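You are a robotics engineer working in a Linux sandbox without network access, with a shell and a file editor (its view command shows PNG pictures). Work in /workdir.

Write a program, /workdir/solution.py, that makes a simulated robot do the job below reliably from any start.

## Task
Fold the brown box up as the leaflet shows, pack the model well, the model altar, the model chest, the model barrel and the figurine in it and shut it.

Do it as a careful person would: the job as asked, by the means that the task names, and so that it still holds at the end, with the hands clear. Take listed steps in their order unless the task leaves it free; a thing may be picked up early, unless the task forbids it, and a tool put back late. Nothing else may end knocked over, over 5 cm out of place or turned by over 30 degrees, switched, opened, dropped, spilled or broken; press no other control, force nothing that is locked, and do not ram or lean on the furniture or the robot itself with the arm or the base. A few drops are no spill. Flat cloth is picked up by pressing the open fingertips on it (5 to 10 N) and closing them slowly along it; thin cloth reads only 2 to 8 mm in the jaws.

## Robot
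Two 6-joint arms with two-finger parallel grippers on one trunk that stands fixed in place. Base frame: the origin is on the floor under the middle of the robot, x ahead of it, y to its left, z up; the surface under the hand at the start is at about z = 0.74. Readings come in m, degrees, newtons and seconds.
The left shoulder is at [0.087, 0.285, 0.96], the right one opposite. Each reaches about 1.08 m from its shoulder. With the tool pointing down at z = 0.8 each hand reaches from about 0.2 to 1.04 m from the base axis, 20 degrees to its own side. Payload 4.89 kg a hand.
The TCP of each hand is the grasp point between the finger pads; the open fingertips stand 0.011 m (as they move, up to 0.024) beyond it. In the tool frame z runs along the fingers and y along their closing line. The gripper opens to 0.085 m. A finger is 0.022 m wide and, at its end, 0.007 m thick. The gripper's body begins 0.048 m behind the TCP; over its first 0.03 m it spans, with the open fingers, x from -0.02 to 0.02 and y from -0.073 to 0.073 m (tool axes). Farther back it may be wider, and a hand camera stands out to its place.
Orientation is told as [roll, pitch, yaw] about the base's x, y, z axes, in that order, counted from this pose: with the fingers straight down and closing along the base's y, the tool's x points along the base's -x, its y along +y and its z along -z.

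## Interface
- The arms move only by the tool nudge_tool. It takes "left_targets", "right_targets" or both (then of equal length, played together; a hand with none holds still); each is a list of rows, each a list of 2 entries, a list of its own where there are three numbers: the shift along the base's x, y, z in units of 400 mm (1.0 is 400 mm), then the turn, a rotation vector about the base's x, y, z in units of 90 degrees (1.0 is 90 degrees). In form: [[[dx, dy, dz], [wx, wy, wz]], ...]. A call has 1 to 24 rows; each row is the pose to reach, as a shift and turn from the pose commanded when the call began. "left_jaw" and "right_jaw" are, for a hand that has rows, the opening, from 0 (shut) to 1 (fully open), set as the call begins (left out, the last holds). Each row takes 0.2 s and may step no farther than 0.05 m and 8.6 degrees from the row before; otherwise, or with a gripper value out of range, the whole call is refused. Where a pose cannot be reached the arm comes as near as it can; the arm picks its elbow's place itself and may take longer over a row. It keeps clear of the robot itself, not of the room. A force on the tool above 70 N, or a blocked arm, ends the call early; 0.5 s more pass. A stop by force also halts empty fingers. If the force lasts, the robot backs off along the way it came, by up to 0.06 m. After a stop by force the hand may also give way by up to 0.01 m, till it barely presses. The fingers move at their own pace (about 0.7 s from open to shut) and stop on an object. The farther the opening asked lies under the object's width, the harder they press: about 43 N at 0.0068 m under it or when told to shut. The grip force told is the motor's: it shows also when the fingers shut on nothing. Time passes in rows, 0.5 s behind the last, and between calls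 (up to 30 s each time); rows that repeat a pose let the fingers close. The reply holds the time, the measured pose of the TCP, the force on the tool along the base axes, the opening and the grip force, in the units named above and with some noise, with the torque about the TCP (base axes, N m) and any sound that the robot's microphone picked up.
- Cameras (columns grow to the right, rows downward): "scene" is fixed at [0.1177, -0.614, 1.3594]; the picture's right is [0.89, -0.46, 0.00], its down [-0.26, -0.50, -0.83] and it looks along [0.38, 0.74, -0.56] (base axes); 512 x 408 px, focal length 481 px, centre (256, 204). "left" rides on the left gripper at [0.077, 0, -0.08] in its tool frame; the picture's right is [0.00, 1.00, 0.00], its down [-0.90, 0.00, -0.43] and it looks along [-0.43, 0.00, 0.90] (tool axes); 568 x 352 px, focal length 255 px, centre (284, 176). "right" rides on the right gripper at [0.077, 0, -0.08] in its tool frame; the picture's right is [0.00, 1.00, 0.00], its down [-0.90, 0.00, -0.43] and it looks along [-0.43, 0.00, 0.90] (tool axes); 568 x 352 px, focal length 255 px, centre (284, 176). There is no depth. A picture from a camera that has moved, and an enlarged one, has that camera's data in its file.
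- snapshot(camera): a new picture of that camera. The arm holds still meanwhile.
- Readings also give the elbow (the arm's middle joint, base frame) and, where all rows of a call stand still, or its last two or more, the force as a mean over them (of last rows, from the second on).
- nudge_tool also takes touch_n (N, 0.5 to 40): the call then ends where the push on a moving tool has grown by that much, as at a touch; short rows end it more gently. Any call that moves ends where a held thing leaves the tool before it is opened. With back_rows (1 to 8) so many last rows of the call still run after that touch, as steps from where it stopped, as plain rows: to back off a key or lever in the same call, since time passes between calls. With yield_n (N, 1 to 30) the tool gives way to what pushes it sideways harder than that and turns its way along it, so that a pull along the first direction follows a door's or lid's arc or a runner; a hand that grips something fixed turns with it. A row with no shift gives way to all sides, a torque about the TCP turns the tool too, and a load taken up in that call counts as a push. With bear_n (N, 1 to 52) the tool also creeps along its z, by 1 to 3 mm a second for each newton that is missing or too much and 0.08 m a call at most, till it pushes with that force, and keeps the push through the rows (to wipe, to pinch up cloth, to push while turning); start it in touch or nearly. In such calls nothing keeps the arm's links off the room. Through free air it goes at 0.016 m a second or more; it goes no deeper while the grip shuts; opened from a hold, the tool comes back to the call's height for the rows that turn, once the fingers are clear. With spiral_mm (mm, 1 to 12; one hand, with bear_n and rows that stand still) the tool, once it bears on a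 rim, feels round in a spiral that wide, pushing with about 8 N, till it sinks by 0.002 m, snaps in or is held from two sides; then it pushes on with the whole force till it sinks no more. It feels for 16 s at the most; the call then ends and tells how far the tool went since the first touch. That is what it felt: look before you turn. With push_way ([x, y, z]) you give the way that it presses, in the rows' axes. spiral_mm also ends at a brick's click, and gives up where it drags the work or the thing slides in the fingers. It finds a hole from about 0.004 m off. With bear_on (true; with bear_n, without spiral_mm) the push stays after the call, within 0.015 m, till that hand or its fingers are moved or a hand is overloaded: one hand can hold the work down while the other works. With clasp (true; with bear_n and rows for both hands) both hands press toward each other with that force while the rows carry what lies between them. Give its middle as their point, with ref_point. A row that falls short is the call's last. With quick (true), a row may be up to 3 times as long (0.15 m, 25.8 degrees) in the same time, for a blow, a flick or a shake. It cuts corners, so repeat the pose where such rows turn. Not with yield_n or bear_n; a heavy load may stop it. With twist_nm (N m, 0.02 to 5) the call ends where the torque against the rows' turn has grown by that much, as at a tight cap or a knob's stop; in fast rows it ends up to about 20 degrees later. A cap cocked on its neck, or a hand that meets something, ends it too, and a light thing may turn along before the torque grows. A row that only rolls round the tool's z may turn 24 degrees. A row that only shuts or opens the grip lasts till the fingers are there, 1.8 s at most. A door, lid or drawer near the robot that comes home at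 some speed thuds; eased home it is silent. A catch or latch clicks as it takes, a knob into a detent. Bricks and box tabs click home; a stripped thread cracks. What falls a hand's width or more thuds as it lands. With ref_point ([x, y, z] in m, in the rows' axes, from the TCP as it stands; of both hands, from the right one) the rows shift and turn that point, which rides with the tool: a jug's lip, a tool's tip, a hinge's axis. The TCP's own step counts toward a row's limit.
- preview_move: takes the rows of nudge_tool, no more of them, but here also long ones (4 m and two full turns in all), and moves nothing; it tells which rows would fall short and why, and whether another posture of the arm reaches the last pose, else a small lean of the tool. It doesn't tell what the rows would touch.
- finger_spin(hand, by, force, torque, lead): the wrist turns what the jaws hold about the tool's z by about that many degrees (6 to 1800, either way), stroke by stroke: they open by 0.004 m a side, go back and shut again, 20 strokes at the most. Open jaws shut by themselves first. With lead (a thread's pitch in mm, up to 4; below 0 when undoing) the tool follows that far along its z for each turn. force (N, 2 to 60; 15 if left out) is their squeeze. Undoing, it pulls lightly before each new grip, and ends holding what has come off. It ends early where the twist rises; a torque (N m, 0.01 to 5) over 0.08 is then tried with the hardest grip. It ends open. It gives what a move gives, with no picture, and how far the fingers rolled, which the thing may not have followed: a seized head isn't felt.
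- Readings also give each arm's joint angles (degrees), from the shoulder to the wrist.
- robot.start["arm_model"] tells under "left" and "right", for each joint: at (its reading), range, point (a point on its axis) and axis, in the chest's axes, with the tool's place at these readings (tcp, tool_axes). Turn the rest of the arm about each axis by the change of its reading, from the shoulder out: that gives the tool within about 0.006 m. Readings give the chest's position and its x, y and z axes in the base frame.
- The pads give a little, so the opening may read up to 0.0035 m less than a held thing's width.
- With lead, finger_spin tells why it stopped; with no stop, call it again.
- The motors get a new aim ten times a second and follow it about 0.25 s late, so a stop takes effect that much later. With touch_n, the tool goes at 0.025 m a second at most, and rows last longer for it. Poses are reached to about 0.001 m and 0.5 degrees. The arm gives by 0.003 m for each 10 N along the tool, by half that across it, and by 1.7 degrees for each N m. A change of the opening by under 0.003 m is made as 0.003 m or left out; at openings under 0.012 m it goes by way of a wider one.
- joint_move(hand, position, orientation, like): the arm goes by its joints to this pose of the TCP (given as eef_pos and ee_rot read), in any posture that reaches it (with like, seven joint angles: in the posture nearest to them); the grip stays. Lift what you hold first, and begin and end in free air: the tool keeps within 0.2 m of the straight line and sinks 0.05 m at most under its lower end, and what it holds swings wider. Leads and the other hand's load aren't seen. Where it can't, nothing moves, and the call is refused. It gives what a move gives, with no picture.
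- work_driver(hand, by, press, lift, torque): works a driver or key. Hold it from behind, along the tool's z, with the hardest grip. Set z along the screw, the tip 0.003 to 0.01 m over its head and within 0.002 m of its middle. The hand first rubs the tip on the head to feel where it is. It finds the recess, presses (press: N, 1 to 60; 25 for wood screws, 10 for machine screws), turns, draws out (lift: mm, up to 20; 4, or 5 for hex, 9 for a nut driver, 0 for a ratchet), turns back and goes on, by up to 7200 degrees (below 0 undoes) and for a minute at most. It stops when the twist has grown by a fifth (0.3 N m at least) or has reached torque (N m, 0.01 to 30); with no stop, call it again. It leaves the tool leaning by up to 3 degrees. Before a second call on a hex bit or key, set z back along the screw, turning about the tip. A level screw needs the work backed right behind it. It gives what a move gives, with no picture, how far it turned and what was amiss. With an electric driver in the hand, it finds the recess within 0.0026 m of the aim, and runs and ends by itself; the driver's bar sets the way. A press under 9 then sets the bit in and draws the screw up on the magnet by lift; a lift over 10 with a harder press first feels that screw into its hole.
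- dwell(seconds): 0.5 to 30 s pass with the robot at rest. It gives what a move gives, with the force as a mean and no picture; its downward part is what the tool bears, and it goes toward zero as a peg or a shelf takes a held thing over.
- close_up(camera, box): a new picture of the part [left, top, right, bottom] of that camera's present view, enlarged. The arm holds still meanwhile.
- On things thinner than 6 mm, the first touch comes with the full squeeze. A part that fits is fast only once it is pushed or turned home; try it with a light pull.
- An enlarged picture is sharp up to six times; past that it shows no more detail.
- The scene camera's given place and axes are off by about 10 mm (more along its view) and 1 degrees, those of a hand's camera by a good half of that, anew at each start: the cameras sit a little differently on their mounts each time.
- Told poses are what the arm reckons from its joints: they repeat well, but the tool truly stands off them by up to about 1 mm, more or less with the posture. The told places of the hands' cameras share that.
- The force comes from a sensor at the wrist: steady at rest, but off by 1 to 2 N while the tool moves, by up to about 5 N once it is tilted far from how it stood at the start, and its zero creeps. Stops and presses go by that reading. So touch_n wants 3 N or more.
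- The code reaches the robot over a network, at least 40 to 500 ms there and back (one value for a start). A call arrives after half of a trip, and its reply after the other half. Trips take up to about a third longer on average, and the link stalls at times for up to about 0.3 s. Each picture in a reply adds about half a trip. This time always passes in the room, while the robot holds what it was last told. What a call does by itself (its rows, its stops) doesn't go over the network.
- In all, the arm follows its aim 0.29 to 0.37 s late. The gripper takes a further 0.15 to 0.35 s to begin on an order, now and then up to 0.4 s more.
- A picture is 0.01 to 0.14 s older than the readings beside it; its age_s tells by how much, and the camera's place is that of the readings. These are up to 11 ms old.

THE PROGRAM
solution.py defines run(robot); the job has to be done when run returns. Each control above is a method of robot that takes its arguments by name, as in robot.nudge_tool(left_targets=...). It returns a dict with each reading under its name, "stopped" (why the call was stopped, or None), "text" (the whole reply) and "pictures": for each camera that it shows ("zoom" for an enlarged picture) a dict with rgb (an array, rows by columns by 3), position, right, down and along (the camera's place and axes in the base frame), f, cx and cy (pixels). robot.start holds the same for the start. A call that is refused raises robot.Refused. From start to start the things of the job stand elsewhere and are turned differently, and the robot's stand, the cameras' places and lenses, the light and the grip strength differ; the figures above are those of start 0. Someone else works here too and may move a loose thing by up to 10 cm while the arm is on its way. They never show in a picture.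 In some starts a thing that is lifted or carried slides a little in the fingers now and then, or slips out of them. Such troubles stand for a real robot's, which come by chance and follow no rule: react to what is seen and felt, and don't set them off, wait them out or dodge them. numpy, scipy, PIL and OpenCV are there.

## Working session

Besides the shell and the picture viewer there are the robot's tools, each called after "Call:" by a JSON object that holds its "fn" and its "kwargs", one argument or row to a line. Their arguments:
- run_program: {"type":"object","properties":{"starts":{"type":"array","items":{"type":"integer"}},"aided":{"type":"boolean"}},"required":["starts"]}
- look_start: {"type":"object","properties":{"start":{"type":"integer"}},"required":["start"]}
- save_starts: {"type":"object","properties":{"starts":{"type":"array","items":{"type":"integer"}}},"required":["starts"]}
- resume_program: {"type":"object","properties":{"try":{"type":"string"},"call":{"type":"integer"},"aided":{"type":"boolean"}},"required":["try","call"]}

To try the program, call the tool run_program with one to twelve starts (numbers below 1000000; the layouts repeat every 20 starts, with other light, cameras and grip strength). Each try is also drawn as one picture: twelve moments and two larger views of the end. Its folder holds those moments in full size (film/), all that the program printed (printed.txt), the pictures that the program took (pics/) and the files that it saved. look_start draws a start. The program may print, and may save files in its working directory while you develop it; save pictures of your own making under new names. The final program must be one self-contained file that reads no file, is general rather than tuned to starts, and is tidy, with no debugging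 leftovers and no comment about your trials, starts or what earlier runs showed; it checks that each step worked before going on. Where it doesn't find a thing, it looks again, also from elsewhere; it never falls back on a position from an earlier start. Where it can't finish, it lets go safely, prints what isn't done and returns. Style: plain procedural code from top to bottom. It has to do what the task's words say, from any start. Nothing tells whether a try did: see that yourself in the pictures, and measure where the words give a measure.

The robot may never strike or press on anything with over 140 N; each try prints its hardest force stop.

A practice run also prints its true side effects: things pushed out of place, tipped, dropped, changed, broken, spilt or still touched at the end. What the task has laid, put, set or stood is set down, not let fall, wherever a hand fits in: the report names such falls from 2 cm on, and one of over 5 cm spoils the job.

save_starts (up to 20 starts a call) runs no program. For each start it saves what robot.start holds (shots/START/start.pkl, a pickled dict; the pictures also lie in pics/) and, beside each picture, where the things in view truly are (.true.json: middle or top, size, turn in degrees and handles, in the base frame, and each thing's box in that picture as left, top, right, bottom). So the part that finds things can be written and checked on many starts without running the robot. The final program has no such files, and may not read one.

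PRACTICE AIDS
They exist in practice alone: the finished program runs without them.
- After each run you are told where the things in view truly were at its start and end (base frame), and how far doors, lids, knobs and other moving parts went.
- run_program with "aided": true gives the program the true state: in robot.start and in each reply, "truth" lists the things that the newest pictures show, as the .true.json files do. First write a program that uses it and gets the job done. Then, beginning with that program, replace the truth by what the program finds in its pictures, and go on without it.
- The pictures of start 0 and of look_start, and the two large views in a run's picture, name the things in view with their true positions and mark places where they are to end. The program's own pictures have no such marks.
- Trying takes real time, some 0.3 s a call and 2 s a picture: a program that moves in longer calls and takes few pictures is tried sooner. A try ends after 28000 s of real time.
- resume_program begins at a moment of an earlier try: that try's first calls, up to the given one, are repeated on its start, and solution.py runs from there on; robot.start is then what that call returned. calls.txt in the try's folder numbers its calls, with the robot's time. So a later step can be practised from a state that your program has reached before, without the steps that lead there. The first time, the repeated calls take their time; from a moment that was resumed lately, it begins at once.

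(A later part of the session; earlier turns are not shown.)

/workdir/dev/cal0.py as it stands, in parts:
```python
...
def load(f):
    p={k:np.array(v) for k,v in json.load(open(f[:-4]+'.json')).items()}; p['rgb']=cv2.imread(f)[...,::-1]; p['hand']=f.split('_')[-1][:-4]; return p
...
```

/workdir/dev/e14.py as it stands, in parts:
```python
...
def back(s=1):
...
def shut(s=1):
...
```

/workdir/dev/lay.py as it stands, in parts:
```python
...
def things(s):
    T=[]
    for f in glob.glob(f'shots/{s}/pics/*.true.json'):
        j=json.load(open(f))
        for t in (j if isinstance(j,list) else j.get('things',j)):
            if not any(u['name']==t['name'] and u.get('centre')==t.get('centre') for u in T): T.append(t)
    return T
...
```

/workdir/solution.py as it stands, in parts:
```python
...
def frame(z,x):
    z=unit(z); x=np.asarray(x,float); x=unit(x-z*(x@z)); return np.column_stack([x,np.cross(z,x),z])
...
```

View /tmp/lay.png

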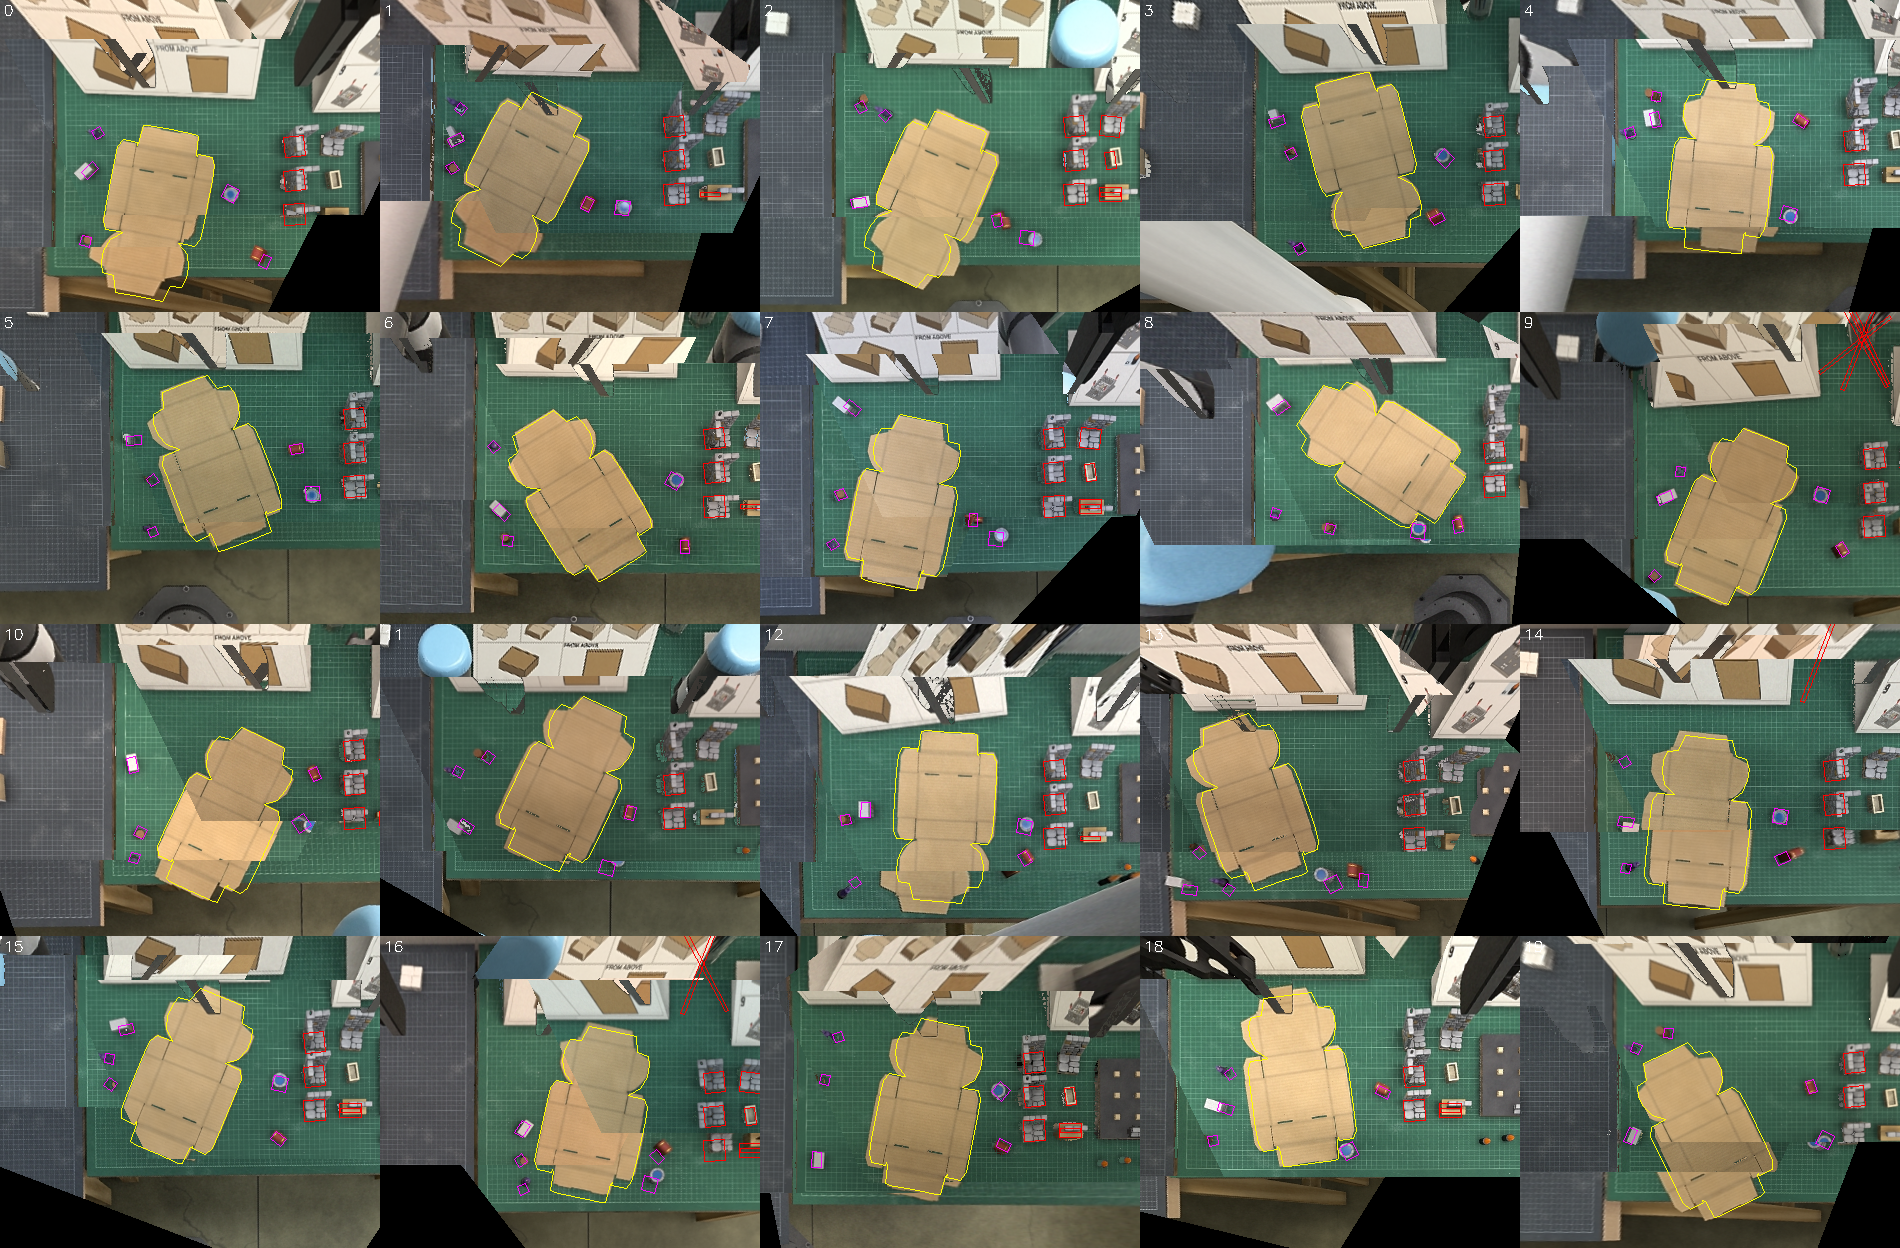

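View /tmp/m.png

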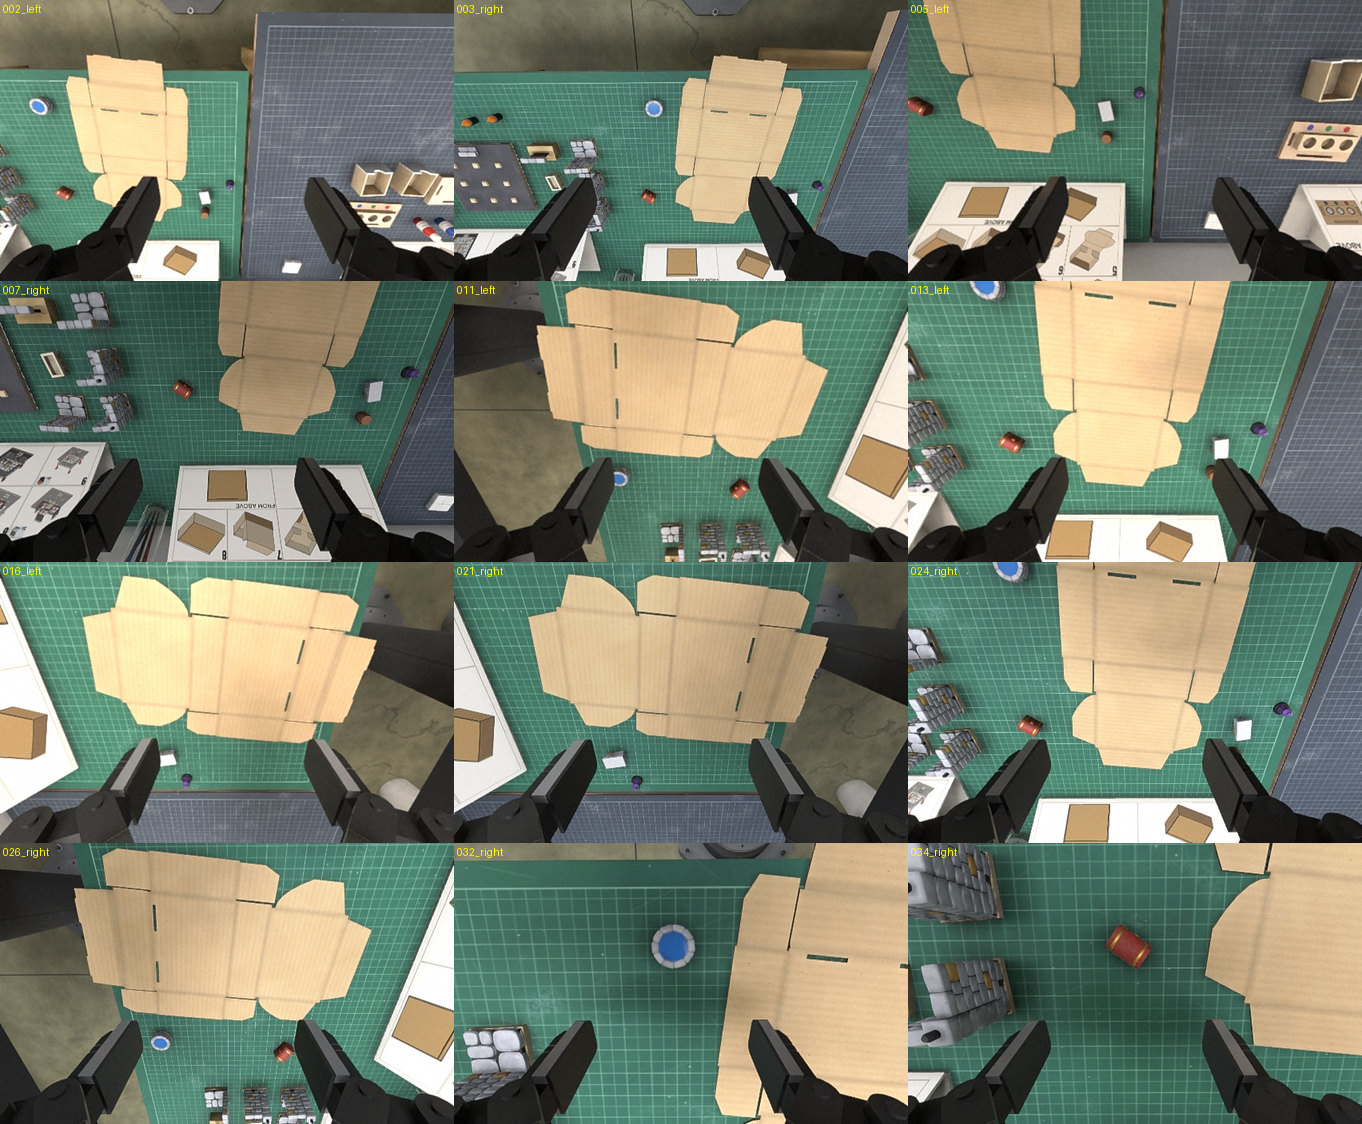

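```bash
cd /workdir && for r in 013 023 024 028 030; do echo "== $r"; grep -v -e sync -e '>>' runs/${r}_start4/printed.txt | cut -c1-120 | head -44; done; python3 -c "
import sys; sys.path.insert(0,'dev')
from lay import things
print({tuple(t['foot_top_z']) for s in range(20) for t in things(s) if t['name']=='brown box'})
print({(t['name'],tuple(t['size'])) for s in range(20) for t in things(s) if 'size' in t})"
```

```text
== 013
box [536. -48. 740.] -96.0
lifted 11.2 t=15.6  l tip[-128.5   -0.3   25.6] F[-11.2   0.2   3. ] ls:31
over t=29.6  l tip[-58.4  -1.   28. ] F[-3.4  0.6  1.6] lbe:-6 lfe:-6 ls:139
set t=32.7  l tip[-115.    -0.4  109.7] F[-0.5  0.4 -0.3] lbe:-1 lfe:-1 ls:82
lifted 11.9 t=48.9  r tip[128.7  -0.1  26.2] F[11.9 -0.9  4. ] lbe:-1 lfe:-1 ls:82 rs:33
over t=62.9  r tip[57.8 -0.3 28.1] F[ 3.4 -0.5  2. ] lbe:-1 lfe:-1 ls:82 rbe:-7 rfe:-7 rs:139
set t=66.1  r tip[114.5   0.2 109.7] F[-0.3 -0.3 -0.1] lbe:-1 lfe:-1 ls:82 rbe:-1 rfe:-1 rs:82
grip op 2.3 t=73.6  r tip[  79.7 -100.9   28.3] F[-0.2 -0.1  0. ] lbe:-1 lfe:-1 ls:82 rs:84
ear t=75.8  r tip[ 46.6 -85.8  32. ] F[-3.5  0.5  2.3] lbe:-1 lfe:-1 ls:82 rfe:48 rs:84
ear t=78.1  r tip[ 35.2 -51.1  33.4] F[-3.7  3.9  1. ] lbe:-1 lfe:-1 ls:82 rfe:95 rs:83
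ear t=80.3  r tip[ 56.2 -18.5  31.2] F[-1.3  5.8  1.7] lbe:-1 lfe:-1 ls:82 rbe:-1 rfe:147 rs:83
back t=91.7  r tip[ 34.4 -58.8  33.4] F[-5.  -2.   1.6] lbe:-1 lfe:-1 ls:82 rfe:88 rs:83
set t=95.0  r tip[ 44.3 -59.3 102. ] F[-0.4 -0.  -1.2] lbe:-1 lfe:-1 ls:82 rbe:-1 rfe:87 rs:83
grip op 2.9 t=102.6  r tip[81.1 98.2 27.9] F[ 3.1  0.3 -0.1] lbe:-1 lfe:-1 ls:82 rbe:2 rfe:87 rs:85
ear t=104.8  r tip[51.3 85.  30.5] F[ 4.2 -0.2 -0.1] lbe:-1 lfe:-1 ls:82 rbe:49 rfe:87 rs:85
ear t=107.1  r tip[41.2 54.4 31.4] F[ 4.1  0.8 -0.9] lbe:-1 lfe:-1 ls:82 rbe:97 rfe:87 rs:85
ear t=109.4  r tip[59.1 24.7 29.9] F[ 3.2  0.4 -1.7] lbe:-1 lfe:-1 ls:82 rbe:148 rfe:87 rs:85
back t=121.0  r tip[40.4 60.  31.9] F[ 3.8  0.1 -2.4] lbe:-1 lfe:-1 ls:82 rbe:89 rfe:87 rs:85
set t=124.7  r tip[ 46.8  59.9 102.1] F[-0.3  0.1 -0.5] lbe:-1 lfe:-1 ls:82 rbe:88 rfe:87 rs:83
grip op 2.3 t=143.6  l tip[ -79.2 -100.3   28.9] F[-1.6 -0.5  0.1] lfe:1 ls:84 rbe:88 rfe:87 rs:83
ear t=145.8  l tip[-46.4 -86.2  32.7] F[0.6 3.7 0.6] lfe:48 ls:84 rbe:88 rfe:87 rs:83
ear t=148.1  l tip[-34.7 -51.6  34.5] F[3.3 5.4 0.9] lfe:96 ls:83 rbe:88 rfe:87 rs:83
ear t=150.3  l tip[-55.8 -19.2  32. ] F[1.8 6.3 1.2] lbe:-1 lfe:147 ls:82 rbe:88 rfe:87 rs:83
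back t=161.7  l tip[-34.5 -59.5  34.5] F[ 4.9 -0.5  2.2] lfe:88 ls:83 rbe:88 rfe:87 rs:83
set t=166.3  l tip[-43.1 -58.1 102.2] F[-0.4  0.1  0.3] lbe:-1 lfe:87 ls:82 rbe:88 rfe:87 rs:83
grip op 2.9 t=173.9  l tip[-79.3  98.7  28.4] F[-3.5  0.1  1.3] lbe:1 lfe:87 ls:85 rbe:88 rfe:87 rs:83
ear t=176.1  l tip[-49.6  85.   31.4] F[-2.7 -1.5  0.1] lbe:49 lfe:87 ls:84 rbe:88 rfe:87 rs:83
ear t=178.5  l tip[-39.1  54.1  32.7] F[-1.3 -2.4  0.1] lbe:96 lfe:87 ls:84 rbe:88 rfe:87 rs:83
ear t=180.7  l tip[-57.6  23.9  30.7] F[-0.4 -2.7  0.4] lbe:148 lfe:87 ls:84 rbe:88 rfe:87 rs:83
back t=192.2  l tip[-38.7  60.6  32.8] F[0.2 1.8 0. ] lbe:88 lfe:87 ls:84 rbe:88 rfe:87 rs:83
set t=195.3  l tip[-46.7  60.1 101.8] F[-0.5 -0.1  0. ] lbe:88 lfe:87 ls:82 rbe:88 rfe:87 rs:83
== 023
box [604.  -52.2 740. ] -90.0
up t=250.4  r tip[ 30.  -59.7  66. ] F[-0.6 -1.2  1.4] fw:90 iw:27 lbe:88 lfe:90 ls:82 rbe:88 rfe:90 wt:5
over t=252.1  r tip[ 29.9 -52.3  61.6] F[-0.3 -2.5  4.8] fw:91 iw:40 lfe:98 rfe:99 wt:12
over t=253.4  r tip[ 30.1 -49.6  58.4] F[-0.1 -0.7  9.5] fw:92 iw:49 rfe:100 wt:19
down t=255.0  r tip[ 29.9 -39.   54.6] F[-0.4 -9.4 16.3] fw:95 iw:36 lfe:122 rfe:122 rs:81 wt:46
down t=256.3  r tip[ 29.9 -38.7  54.2] F[  1.7 -10.   25.9] fw:95 iw:30 wt:51
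down t=257.5  r tip[ 29.9 -38.4  53.8] F[  3.2 -13.   38.8] fw:95 iw:23 lfe:123 rfe:123 wt:57
down t=258.8  r tip[ 29.9 -38.2  53.4] F[  4.4 -15.8  50.4] fw:95 iw:16 wt:62
held t=265.9  r tip[ 29.8 -37.9  52.4] F[  4.3 -14.9  48.7] fw:94 iw:10 lfe:128 rfe:128 rs:83 wt:70
rel t=268.4  r tip[  30.2 -116.5   90.6] F[-0.3  0.3 -0.7] fw:54 iw:24 lfe:87 rfe:87 wt:39
in 32.0 t=272.4  r tip[ 30.3 -97.8  61.1] F[-0.9 -1.3  0. ] fw:54 iw:24 wt:39
in 32.0 t=274.3  r tip[ 30.1 -72.8  52.9] F[-1.1 -1.7  1.5] fw:64 iw:30 wt:52
in 32.0 t=275.7  r tip[ 30.  -57.4  47.6] F[ 0.2 -1.5  1.4] fw:76 iw:33 wt:58
in 32.4 t=277.0  r tip[ 30.  -48.9  42.2] F[-1.4 -1.5  3.4] fw:84 iw:38 lfe:96 ls:85 rfe:96 wt:60
in 32.4 t=278.6  r tip[ 29.9 -47.1  32.8] F[-1.4 -0.5  2.7] fw:90 iw:44 lfe:93 ls:88 rfe:93 rs:88 wt:78
in 32.4 t=280.1  r tip[ 30.2 -45.6  23.7] F[0.1 0.3 2.1] fw:88 iw:44 lfe:90 rfe:90 wt:92
close 21.2 t=281.9  r tip[ 29.8 -51.   18.4] F[-0.7  4.8  0.6] fw:89 iw:63 ls:90 rs:90 wt:98
close 17.9 t=283.3  r tip[ 29.3 -52.5  18.9] F[-0.4 10.4 -0.4] fw:89 iw:67 wt:95
close 10.8 t=285.6  r tip[ 29.  -56.9  20.7] F[-0.5  3.2  6.1] fw:89 iw:102 wt:72
open t=288.5  r tip[ 29.2 -58.5  20.7] F[-0.3  0.2 -0.5] fw:90 iw:102 wt:77
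end t=289.9  r tip[ 30.2 -58.4 111. ] F[-0.2  0.  -0.8] fw:90 iw:102 wt:77
== 024
box [601.4 -52.6 740. ] -91.11898480930914
grip 2.3 t=301.0  r tip[78.8 -0.8 24.1] F[-0.7 -0.2 -0.1] fw:90 iw:101 lbe:88 lfe:90 ls:89 rbe:88 rfe:90 rs:90 wt:78
slid t=305.2  r tip[78.8 -0.1 24.9] F[-0.2  0.2 -0.4] bw:-1
box [499.8 -52.  740. ] -90.0
pre t=321.8  r tip[116.2 181.7   2.4] F[3.5 0.1 6.1] 
lift t=324.9  r tip[ 99.7 180.8  26.3] F[-0.3  0.1 -0.7] 
rel t=326.6  r tip[123.8 180.    2.8] F[-0.7  0.1 -0.1] 
up t=329.6  r tip[ 82.3 180.4  22.6] F[-0.3 -0.2 -0.4] 
over t=340.9  r tip[ 65.8 180.5  19. ] F[-0.2  0.1 -0.2] 
set t=343.3  r tip[104.1 180.4 109.6] F[-0.3 -0.2 -0.9] 
pre t=357.6  l tip[-117.7  181.8    2.5] F[-5.6  0.   8.6] 
lift t=360.7  l tip[-99.5 180.1  26.4] F[-0.5  0.2  0.1] 
rel t=362.4  l tip[-123.9  180.4    2.6] F[-0.1  0.8  1.5] 
up t=365.4  l tip[-82.7 179.9  22.6] F[-0.5  0.1 -0.3] 
over t=376.7  l tip[-66.5 180.1  18.3] F[-0.6 -0.2  0.4] 
set t=380.0  l tip[-103.8  180.5  109.4] F[-0.4  0.1 -0.4] 
pre t=397.6  r tip[ 20.9 268.4   0. ] F[-2.1 10.5  1.5] 
lift t=400.6  r tip[ 20.6 246.9  29.9] F[-0.6  0.2 -0.7] 
rel t=402.5  r tip[ 20.6 273.    1.9] F[ 0.1  0.1 -0.2] 
up t=405.5  r tip[ 20.6 227.8  24.6] F[-0.4  0.2 -0.7] 
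over t=416.7  r tip[ 20.5 202.5  10.9] F[-0.4  0.2 -0.2] 
set t=419.0  r tip[ 20.3 251.3 109.9] F[-0.3  0.1 -0.8] 
== 028
pre t=321.9  r tip[124.5 180.9   0.1] F[11.5 -4.2  8.3] lbe:88 ls:89 rbe:88 rs:89
lift t=324.9  r tip[103.8 181.1  34. ] F[ 7.4 -2.6  8.9] rlw:61
rel t=326.8  r tip[128.  180.6   3. ] F[-0.6 -0.4  0.1] rlw:28
up t=329.8  r tip[ 82.8 180.4  24.9] F[ 3.2 -0.  -0.8] rlw:93
over t=341.0  r tip[ 58.1 180.2  16.4] F[0.  0.6 1.8] rlw:150
set t=343.3  r tip[106.4 179.5 109.8] F[-0.2  0.  -0.8] rlw:89
pre t=358.6  l tip[-125.   180.5    0.6] F[-15.2  -3.7   9.8] 
lift t=361.6  l tip[-103.6  181.5   34.4] F[-8.7  1.9  9.4] llw:61
rel t=363.5  l tip[-128.   179.3    2.9] F[-0.1  0.2  0.1] llw:28
up t=366.6  l tip[-82.4 179.9  25.2] F[-3.4  0.7  0. ] llw:95
over t=377.8  l tip[-57.8 180.   16.7] F[-1.3  0.4  1.8] llw:151
set t=380.9  l tip[-105.7  180.1  109.5] F[ 0.1  0.2 -0.3] llw:90
pre t=398.4  r tip[ 20.4 269.7  -0.2] F[-0.9 10.7  6.1] 
lift t=401.4  r tip[ 20.7 250.1  33.8] F[-0.1  6.9  5.2] lf:57
rel t=403.3  r tip[ 20.2 273.2   2.2] F[-0.5  0.3 -0.4] lf:26
up t=406.3  r tip[ 20.6 227.5  24.6] F[ 0.5  2.  -0.4] lf:105
over t=417.6  r tip[ 20.7 199.6   6.5] F[-0.4  0.2  1.3] lf:171
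set t=420.7  r tip[ 20.4 251.7 108.5] F[-0.4 -0.1 -1. ] lf:102
grip 2.3 t=435.4  r tip[ 21.  222.   19.5] F[ 0.2  3.8 -0.6] fw:90 iw:100 lf:94 rfe:90 wt:79
lift t=438.3  r tip[ 21.  150.8 137.4] F[0.  0.9 0. ] lfe:90 l:20 lf:77
lift t=441.3  r tip[ 21.8  44.7 169.5] F[ 1.2  6.6 -0.8] bw:81 l:13 lf:60
held t=450.0  r tip[ 22.1  44.2 169.5] F[ 2.6  5.6 -0.6] bw:82 l:13
lower t=452.3  r tip[ 21.6 141.2 145.6] F[1.3 0.9 2.8] l:11 lf:77
free t=455.9  r tip[ 20.6 105.4 178.8] F[-0.7 -0.6 -0.7] bw:40 lf:83
free t=458.3  r tip[ 20.8 149.4 198.4] F[-0.2  0.  -0.8] bw:40
ridge t=464.6  l tip[ -9.8 -63.6  49.9] F[-1.9  0.   1.5] 
up t=469.6  r tip[ 20.9  75.8 138.8] F[-0.2  1.2 -0.5] llw:85 l:12
lid t=473.2  r tip[ 20.5  25.  121.7] F[-0.4  1.4  0.2] l:30
lid t=475.3  r tip[ 21.1   7.  107.3] F[-0.7  1.5  0.5] l:44
lid t=477.7  r tip[20.1 -4.2 93.4] F[-0.1  1.2  0.3] llw:87 l:57
STOP t=479.8  r tip[20.3 -8.2 86.6] F[-0.2  2.2  1.1] l:63
t: [-0.06, 0.0, -0.01]
right_opening: 0.0
right_gripper_force: 18.0
right_joint angles: [24.9, 20.6, 0.0, 112.0, 132.6, 90.2, -64.9]
right_elbow: [0.1929, -0.3511, 1.3579]
right joints allow a turn about the tool's z of: [240.0, -110.0]
chest position: [0.0001, 0.0, 0.9599]
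chest axes: [[1.0, 0.0, 0.0], [0.0, 1.0, 0.0], [0.0, 0.0, 1.0]]
stopped in row 5 (right hand): the force on the tool changed by as much as was asked; the commanded pose now lies on the
held t=511.3  r tip[20.3 -8.  86.4] F[-0.3  1.4  1.6] l:63
rel t=512.5  r tip[19.8 -6.1 72. ] F[ 4.2 25.  34.3] bw:86 l:82 lf:52
rel t=513.9  r tip[20.  -8.5 75.8] F[ 2.8 20.4 29.5] l:74 lf:65
rel t=515.3  r tip[ 20.1 -13.2  82.2] F[ 0.  12.8 16. ] l:65 lf:82
== 030
pre t=398.9  r tip[ 19.6 269.9   0. ] F[-1.3  8.6  5.3] lbe:88 llw:90 ls:89 rbe:88 rlw:89 rs:89
lift t=401.9  r tip[ 19.8 250.3  34. ] F[-0.1  6.9  4.6] lf:58
rel t=403.9  r tip[ 20.  274.8   2.6] F[-0.1  0.3 -0.4] lf:26
up t=407.0  r tip[ 19.6 228.4  26. ] F[ 0.1  1.9 -0.2] lf:104
over t=418.2  r tip[ 20.  226.3  30.4] F[-0.3  1.6 -0.8] lf:105
set t=420.4  r tip[ 19.6 251.9 109.5] F[-0.2  0.3 -1.3] lf:62
grip 2.3 t=438.5  r tip[ 72.6 169.4  21. ] F[ 1.7  1.9 -0.8] fw:90 iw:100 lf:61 rfe:90 wt:79
lift t=441.9  r tip[ 72.5  46.9 108.3] F[1.7 0.3 0. ] bw:87 lbe:89 l:2 lf:61 rlw:91
held t=450.7  r tip[ 72.5  46.7 108.2] F[1.6 1.  0.3] bw:87 lfe:90 l:2
lower t=452.9  r tip[ 72.3 108.1  99.1] F[ 2.  -0.4  1.1] l:5 lf:61
free t=459.2  r tip[ 19.4 151.4 219.3] F[-0.2  0.  -0.7] bw:42
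ridge t=466.3  l tip[ -0.  -63.2  50. ] F[-1.4  0.1  1.3] lf:61
up 82.0 t=469.2  r tip[ -0.3 118.2 129.9] F[0.3 1.1 4. ] llw:86 l:37 lf:69 rlw:89
lid t=473.6  r tip[-1.4 48.1 84.1] F[ 2.3 17.8 60.9] bw:32 iw:97 l:80 lf:126 rlw:98 wt:82
lid t=475.4  r tip[-1.6 52.1 89.1] F[-1.1  7.5 14.9] bw:31 llw:88 l:81 lf:89
left t=478.3  l tip[ -0.1 -83.7  79. ] F[-1.7  0.   1.1] bw:30 llw:90 l:82 lf:91
lid t=482.2  r tip[ 0.4 19.5 46.6] F[-1.4  1.7  2.7] bw:48 llw:106 l:105 lf:70 rlw:107
flap t=484.1  l tip[ -0.5 -77.8  73.5] F[-2.2  0.2  1.2] r tip[ 0.4 19.9 46.5] F[-0.9  1.3  2.7] bw:48 l:105 lf:70
flap t=485.7  l tip[ -0.5 -69.8  68.4] F[-1.2  0.4  1.2] r tip[ 0.4 19.9 46.5] F[-0.9  1.6  2.7] bw:47 l:105 lf:70
flap t=487.2  l tip[  0.1 -64.5  66.3] F[-1.4  0.1  1.3] r tip[ 0.4 19.9 46.4] F[-1.   1.7  2.5] bw:47 l:105 lf:71
flap t=488.5  l tip[  0.4 -59.4  64.4] F[-0.9 -0.6  1.2] r tip[ 0.3 19.9 46.3] F[-0.9  2.3  2.3] bw:46 l:106 lf:79
flap t=489.7  l tip[ -0.1 -55.9  63.2] F[-1.5 -0.6  1.4] r tip[ 0.3 20.  46.4] F[-0.9  2.4  2.5] bw:45 l:107 lf:84
in t=491.3  l tip[ -0.1 -56.5  61.5] F[-1.2 -0.1  1.6] r tip[ 0.5 19.2 44.2] F[-1.1  2.6  2.6] bw:44 l:110 lf:81
in t=492.6  l tip[ -0.1 -57.   59.3] F[-1.   0.1  1.1] r tip[ 0.1 19.1 42.6] F[0.2 2.2 2.3] bw:43 llw:102 l:114 lf:76
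in t=493.9  l tip[ -0.5 -57.9  58.3] F[-1.  0.  1.] r tip[ 0.2 18.2 40.9] F[-1.8  1.4  2. ] bw:42 llw:100 l:117 lf:70
off t=496.1  l tip[ -0.3 -81.6  70.6] F[-1.  -0.3  1.3] r tip[ 0.4 18.1 40.9] F[-0.8  1.1  2.2] bw:41 l:118 lf:70 rlw:10
home t=497.7  r tip[ 0.4 17.7 38.6] F[0.  1.7 4.3] bw:41 llw:103 l:120 lf:70 rlw:103
home t=499.1  r tip[ 0.2 17.8 36.8] F[0.5 1.8 6.6] bw:41 llw:110 l:123 lf:70 rlw:110
home t=500.9  r tip[-0.1 17.7 37.2] F[-0.3  1.6  3.7] bw:41 llw:117 l:124 lf:70 rlw:117
home t=502.3  r tip[-0.2 21.1 38.1] F[ 0.5 -0.7 13. ] bw:41 l:125 lf:70
home t=503.4  r tip[-0.3 21.3 38.2] F[ 1.2 -2.2 15.9] bw:41 iw:100 llw:119 l:125 lf:70 rlw:119 wt:80
rel t=514.6  r tip[ 0.6 20.8 40. ] F[-0.7  0.5 -1. ] bw:38 iw:106 llw:113 l:126 lf:70 rlw:113 wt:73
rel t=517.3  r tip[ 0.4 24.3 99.7] F[-0.3  0.6 -0.8] bw:38 l:125 lf:70 rlw:109
end t=549.6  r tip[ 0.3 24.9 99.7] F[-0.5  0.7 -0.5] bw:38 llw:109 l:125 lf:70
{(0.74, 0.742)}
{('model plank door', (0.05, 0.011, 0.05)), ('crypt wall tile', (0.051, 0.051, 0.063)), ('brown box', (0.152, 0.121, 0.002)), ('model tomb', (0.024, 0.042, 0.018)), ('model barrel', (0.024, 0.024, 0.024)), ('crypt corner tile', (0.051, 0.051, 0.074)), ('model altar', (0.038, 0.023, 0.021)), ('figurine', (0.023, 0.023, 0.026)), ('brown box inside', (0.126, 0.086)), ('model chest', (0.032, 0.022, 0.022)), ('door holder', (0.056, 0.036, 0.022)), ('model well', (0.035, 0.035, 0.018)), ('small caddy drawer', (0.058, 0.066, 0.042)), ('art brush', (0.225, 0.009, 0.01))}
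```

```bash
mkdir -p /workdir/src && cd /workdir/src && cat > a_base.py <<'EOF'
"""Fold the brown box, pack the five models into it and shut it.

Lengths are in mm and angles in degrees. The box frame has its origin on the table under the middle
of the box's floor, with X to the right side, Y towards the lid and Z up. A box pose is (x, y, yaw)
in the base frame. A tool pose is (place, axes); its heading is 0 with the camera towards the robot.
"""
import re

import cv2
import numpy as np
from scipy.ndimage import map_coordinates
from scipy.optimize import least_squares
from scipy.spatial.transform import Rotation

HANDS = ('left', 'right')
SIDE_OF = {'left': 1, 'right': -1}
SIDE_NAME = {-1: 'left', 1: 'right'}
TABLE = 740.0
CARD = 2.4
FULL_OPENING = 85.0
UP = np.array([0.0, 0.0, 1.0])
DOWN = -UP
TOOL_DOWN = np.diag([-1.0, 1.0, -1.0])
HOVER = 110.0           # fingertip height that clears the walls
CRUISE = 180.0          # fingertip height that clears the raised lid
CREASE_TIME = 8.0       # a crease is held so long, to take its set
CREASE_SET = 0.59       # share of the bend that a crease keeps
TRIES = 4

# Model: width, length, height and its place in the box.
MODELS = {
    'figurine': (23, 23, 26, (13, -2)),
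    'model well': (35, 35, 18, (-31, -20)),
    'model altar': (23, 38, 21, (-33, 24)),
    'model chest': (22, 32, 22, (37, 28)),
    'model barrel': (24, 24, 24, (38, -28)),
}

# Map of the table, seen from above.
CELL = 2.0
CORNER = np.array([200.0, -560.0])
GRID = CORNER + CELL * np.stack(np.indices((400, 540)), -1)

S = {}


class Mishap(Exception):
    """A move did not go as planned; its step can be tried again."""


class Unfinished(Exception):
    """A step could not be done."""


# ---------------------------------------------------------------- geometry

def sin(angle):
    return np.sin(np.radians(angle))


def cos(angle):
    return np.cos(np.radians(angle))


def turn(axis, angle=1.0):
    return Rotation.from_rotvec(np.radians(angle) * np.asarray(axis, float)).as_matrix()


def unit(vector):
    return vector / np.linalg.norm(vector, axis=-1, keepdims=True)


def wrap(angle):
    return (angle + 180) % 360 - 180


def to_base(points, pose=None):
    x, y, yaw = S['pose'] if pose is None else pose
    return np.asarray(points, float) @ turn(UP, yaw).T + (x, y, TABLE)


def to_box(places, pose=None):
    """X and Y in the box frame of places on the table."""
    x, y, yaw = S['pose'] if pose is None else pose
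    return (np.asarray(places, float)[..., :2] - (x, y)) @ turn(UP, yaw)[:2, :2]


def blank_panels():
    """Each panel of the blank: its parent, a point of its hinge, its outward way, its outline."""
    def both(half):
        return half + [(-x, y) for x, y in half[::-1]]

    panels = {
        'floor': (None, (0, 0), (0, 1), both([(76.2, -60.6), (76.2, 60.6)])),
        'front wall': ('floor', (0, -60.6), (0, -1), both([(77, -109.5), (77, -60.6)])),
        'wall top': ('front wall', (0, -109.5), (0, -1), both([(74, -114.8), (77, -109.5)])),
        'inner wall': ('wall top', (0, -114.8), (0, -1), both([
            (24, -162.2), (26, -164.6), (57, -164.6), (59, -162.2), (70.9, -162.2), (73.7, -114.8)])),
        'back wall': ('floor', (0, 60.6), (0, 1), both([(77, 60.6), (77, 109)])),
        'lid': ('back wall', (0, 109), (0, 1), both([(72.2, 109), (72.2, 221.6)])),
        'lid flap': ('lid', (0, 221.6), (0, 1), both([(67.5, 221.6), (55.9, 262)])),
    }
    for side, name in SIDE_NAME.items():
        for part, parent, hinge, outward, outline in (
            ('side', 'floor', (76.2, 0), (1, 0), [(76.2, -57.8), (124.7, -57.8), (124.7, 57.8), (76.2, 57.8)]),
            ('front ear', f'{name} side', (0, -57.8), (0, -1),
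             [(78, -57.8), (78, -118.1), (113.3, -118.1), (123.1, -98), (123.1, -57.8)]),
            ('back ear', f'{name} side', (0, 57.8), (0, 1),
             [(78, 57.8), (78, 112), (112.9, 112), (123.1, 92.5), (123.1, 57.8)]),
            ('lid wing', 'lid', (72.2, 0), (1, 0),
             [(72.2, 115), (80.5, 116.5), (88.3, 121.3), (96.4, 130), (104.6, 142.3), (113.3, 160),
              (113.2, 200), (72.2, 216)]),
        ):
            flip = np.array([side, 1])
            panels[f'{name} {part}'] = (parent, hinge * flip, outward * flip, outline * flip)
    return panels


def edge_marks(outline):
    """Points along an outline: on the lower face, on the upper face, and a step farther on."""
    corners = np.column_stack([outline, np.zeros(len(outline))])
    marks = []
    for start, end in zip(corners, np.roll(corners, -1, 0)):
        for distance in np.arange(3, np.linalg.norm(end - start) - 2.9, 3):
            point = start + unit(end - start) * distance
            marks.append((point, point + CARD * UP, point + unit(end - start)))
    return np.array(marks)


PANELS = blank_panels()
OUTLINES = {name: np.column_stack([panel[3], np.full(len(panel[3]), CARD / 2)]) for name, panel in PANELS.items()}
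MARKS = {name: edge_marks(panel[3]) for name, panel in PANELS.items()}


def folded(points, pose=None, angles=None):
    """Where the points of each panel of the flat blank are on the folded box, in the base frame."""
    x, y, yaw = S['pose'] if pose is None else pose
    angles = S['angles'] if angles is None else angles
    frames = {None: (turn(UP, yaw), np.array([x, y, TABLE]))}
    for name, (parent, hinge, outward, _) in PANELS.items():
        axes, origin = frames[parent]
        if name in angles:
            bend = turn((outward[1], -outward[0], 0), angles[name])
            pivot = np.array([*hinge, CARD / 2])
            axes, origin = axes @ bend, origin + axes @ (pivot - bend @ pivot)
        frames[name] = axes, origin
    return [points[name] @ frames[name][0].T + frames[name][1] for name in PANELS]


def finger_reach(opening):
    """How far the fingertips stand beyond the TCP."""
    return np.sqrt(57.5 ** 2 - (opening / 2 - 5.7) ** 2) - 33.2


def tool(tip, along=DOWN, camera=(1, 0, 0), opening=0):
    """Tool pose from the middle of the fingertips, their way and the camera's side, in the box frame."""
    along = unit(np.asarray(along, float))
    across = unit(np.cross(along, camera))
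    axes = turn(UP, S['pose'][2]) @ np.column_stack([np.cross(across, along), across, along])
    return to_base(tip) - axes[:, 2] * finger_reach(opening), axes


def upright(place, height, heading=0.0, opening=0):
    """Tool pose with the fingers straight down, their tips so high over a place on the table."""
    return np.array([*place[:2], TABLE + height + finger_reach(opening)]), turn(UP, heading) @ TOOL_DOWN


def shifted(pose, shift):
    return pose[0] + shift, pose[1]


def hand_at(side):
    """The hand that is on this side (-1 or 1) of the box."""
    return 'left' if side * sin(S['pose'][2]) > 0 else 'right'


def nearer_side():
    """The side of the box whose hand has the shorter way."""
    return 1 if hand_at(1) == ('left' if S['pose'][1] > 0 else 'right') else -1


# ---------------------------------------------------------------- motion

def reading(hand, name):
    return np.array(S['reply'][f'{hand}_{name}'])


def measured(hand):
    axes = Rotation.from_euler('xyz', reading(hand, 'ee_rot'), degrees=True).as_matrix() @ TOOL_DOWN
    return reading(hand, 'eef_pos') * 1000, axes


def gap(hand):
    return float(reading(hand, 'opening')) * 1000


def force(hand):
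    """Force on the tool, in the box frame."""
    return reading(hand, 'force') @ turn(UP, S['pose'][2])


def sync(hand):
    S['aim'][hand] = measured(hand)


def wrist_heading(hand, heading):
    """The heading within the range that this wrist can turn through."""
    middle = -20 * SIDE_OF[hand]
    return wrap(heading - middle) + middle


def twist_and_tilt(hand, start, end):
    first, last = (wrist_heading(hand, np.degrees(np.arctan2(-axes[1, 0], -axes[0, 0]))) for _, axes in (start, end))
    tilt = Rotation.from_matrix(turn(UP, first - last) @ end[1] @ start[1].T).as_rotvec(degrees=True)
    return last - first, tilt


def split_into_rows(paths, step, swing):
    """Cut the hands' paths into rows of equal number that are short enough."""
    rows = {hand: [S['aim'][hand]] for hand in paths}
    for index in range(max(map(len, paths.values()))):
        legs = {}
        for hand, path in paths.items():
            start, end = rows[hand][-1], path[min(index, len(path) - 1)]
            legs[hand] = (start, end[0] - start[0], *twist_and_tilt(hand, start, end))
        size = max(max(np.linalg.norm(shift) / step, (abs(twist) + np.linalg.norm(tilt)) / swing)
                   for _, shift, twist, tilt in legs.values())
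        count = max(1, int(np.ceil(size - 1e-6)))
        for hand, (start, shift, twist, tilt) in legs.items():
            rows[hand] += [(start[0] + shift * share, turn(UP, twist * share) @ turn(tilt, share) @ start[1])
                           for share in np.arange(1, count + 1) / count]
    return {hand: poses[1:] for hand, poses in rows.items()}


def listen(reply):
    S['reply'] = reply
    S['clicks'] += sum(line.count('click') for line in reply['text'].splitlines() if 'heard' in line)


def move(paths, jaws=None, step=40.0, swing=8.0, **options):
    """Lead the hands through their poses. Returns True where a touch that was asked for ended it."""
    rows = split_into_rows(paths, step, swing)
    while any(rows.values()):
        call = dict(options)
        for hand, poses in rows.items():
            place, axes = S['aim'][hand]
            call[f'{hand}_targets'] = [
                [((p - place) / 400).tolist(), (Rotation.from_matrix(q @ axes.T).as_rotvec(degrees=True) / 90).tolist()]
                for p, q in poses[:24]]
            if jaws and hand in jaws:
                call[f'{hand}_jaw'] = float(np.clip(jaws[hand] / FULL_OPENING, 0, 1))
        listen(S['robot'].nudge_tool(**call))
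        stop, text = S['reply']['stopped'], S['reply']['text']
        short = 'out of reach' in text or 'passed its limit' in text
        for hand, poses in rows.items():
            S['aim'][hand] = measured(hand) if stop or short or 'bear_n' in options else poses[:24][-1]
        if short:
            raise Mishap('a pose is out of reach')
        if not stop:
            rows = {hand: poses[24:] for hand, poses in rows.items()}
        elif 'left the tool' in stop and not S['carrying']:
            # The fingers only brushed the card, so the path goes on.
            row = int(re.search(r'stopped in row (\d+)', text).group(1))
            rows = split_into_rows({hand: poses[row - 1:] for hand, poses in rows.items()}, step, swing)
        elif 'as much as was asked' in stop:
            return True
        else:
            raise Mishap(stop)
    return False


def go(hand, poses, jaw=None, **options):
    return move({hand: poses}, None if jaw is None else {hand: jaw}, **options)


def set_jaw(hand, opening):
    go(hand, [S['aim'][hand]] * 4, opening)


def wait(seconds):
    listen(S['robot'].dwell(seconds=seconds))


def feel_way(hand, pose, step=5.0):
    """Go to a pose, but stop at a touch. Returns how far short of the pose the hand then is."""
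    free = reading(hand, 'force')
    for _ in range(6):
        if not go(hand, [pose], step=step, touch_n=5):
            return 0.0
        if np.linalg.norm(reading(hand, 'force') - free) > 2.5:
            break
    return np.linalg.norm(measured(hand)[0] - pose[0])


def approach(hand, pose, jaw, lead=HOVER):
    """Come to a pose along the fingers, feeling for anything that is in the way."""
    go(hand, [shifted(pose, -pose[1][:, 2] * lead), shifted(pose, -pose[1][:, 2] * 50)], jaw)
    sync(hand)
    if feel_way(hand, pose) > 2:
        raise Mishap('something is in the way of the fingers')


def rise(hand, height):
    place, axes = S['aim'][hand]
    climb = TABLE + height + finger_reach(0) - place[2]
    if climb > 0:
        go(hand, [(place + UP * climb, axes)])


def lookout(hand):
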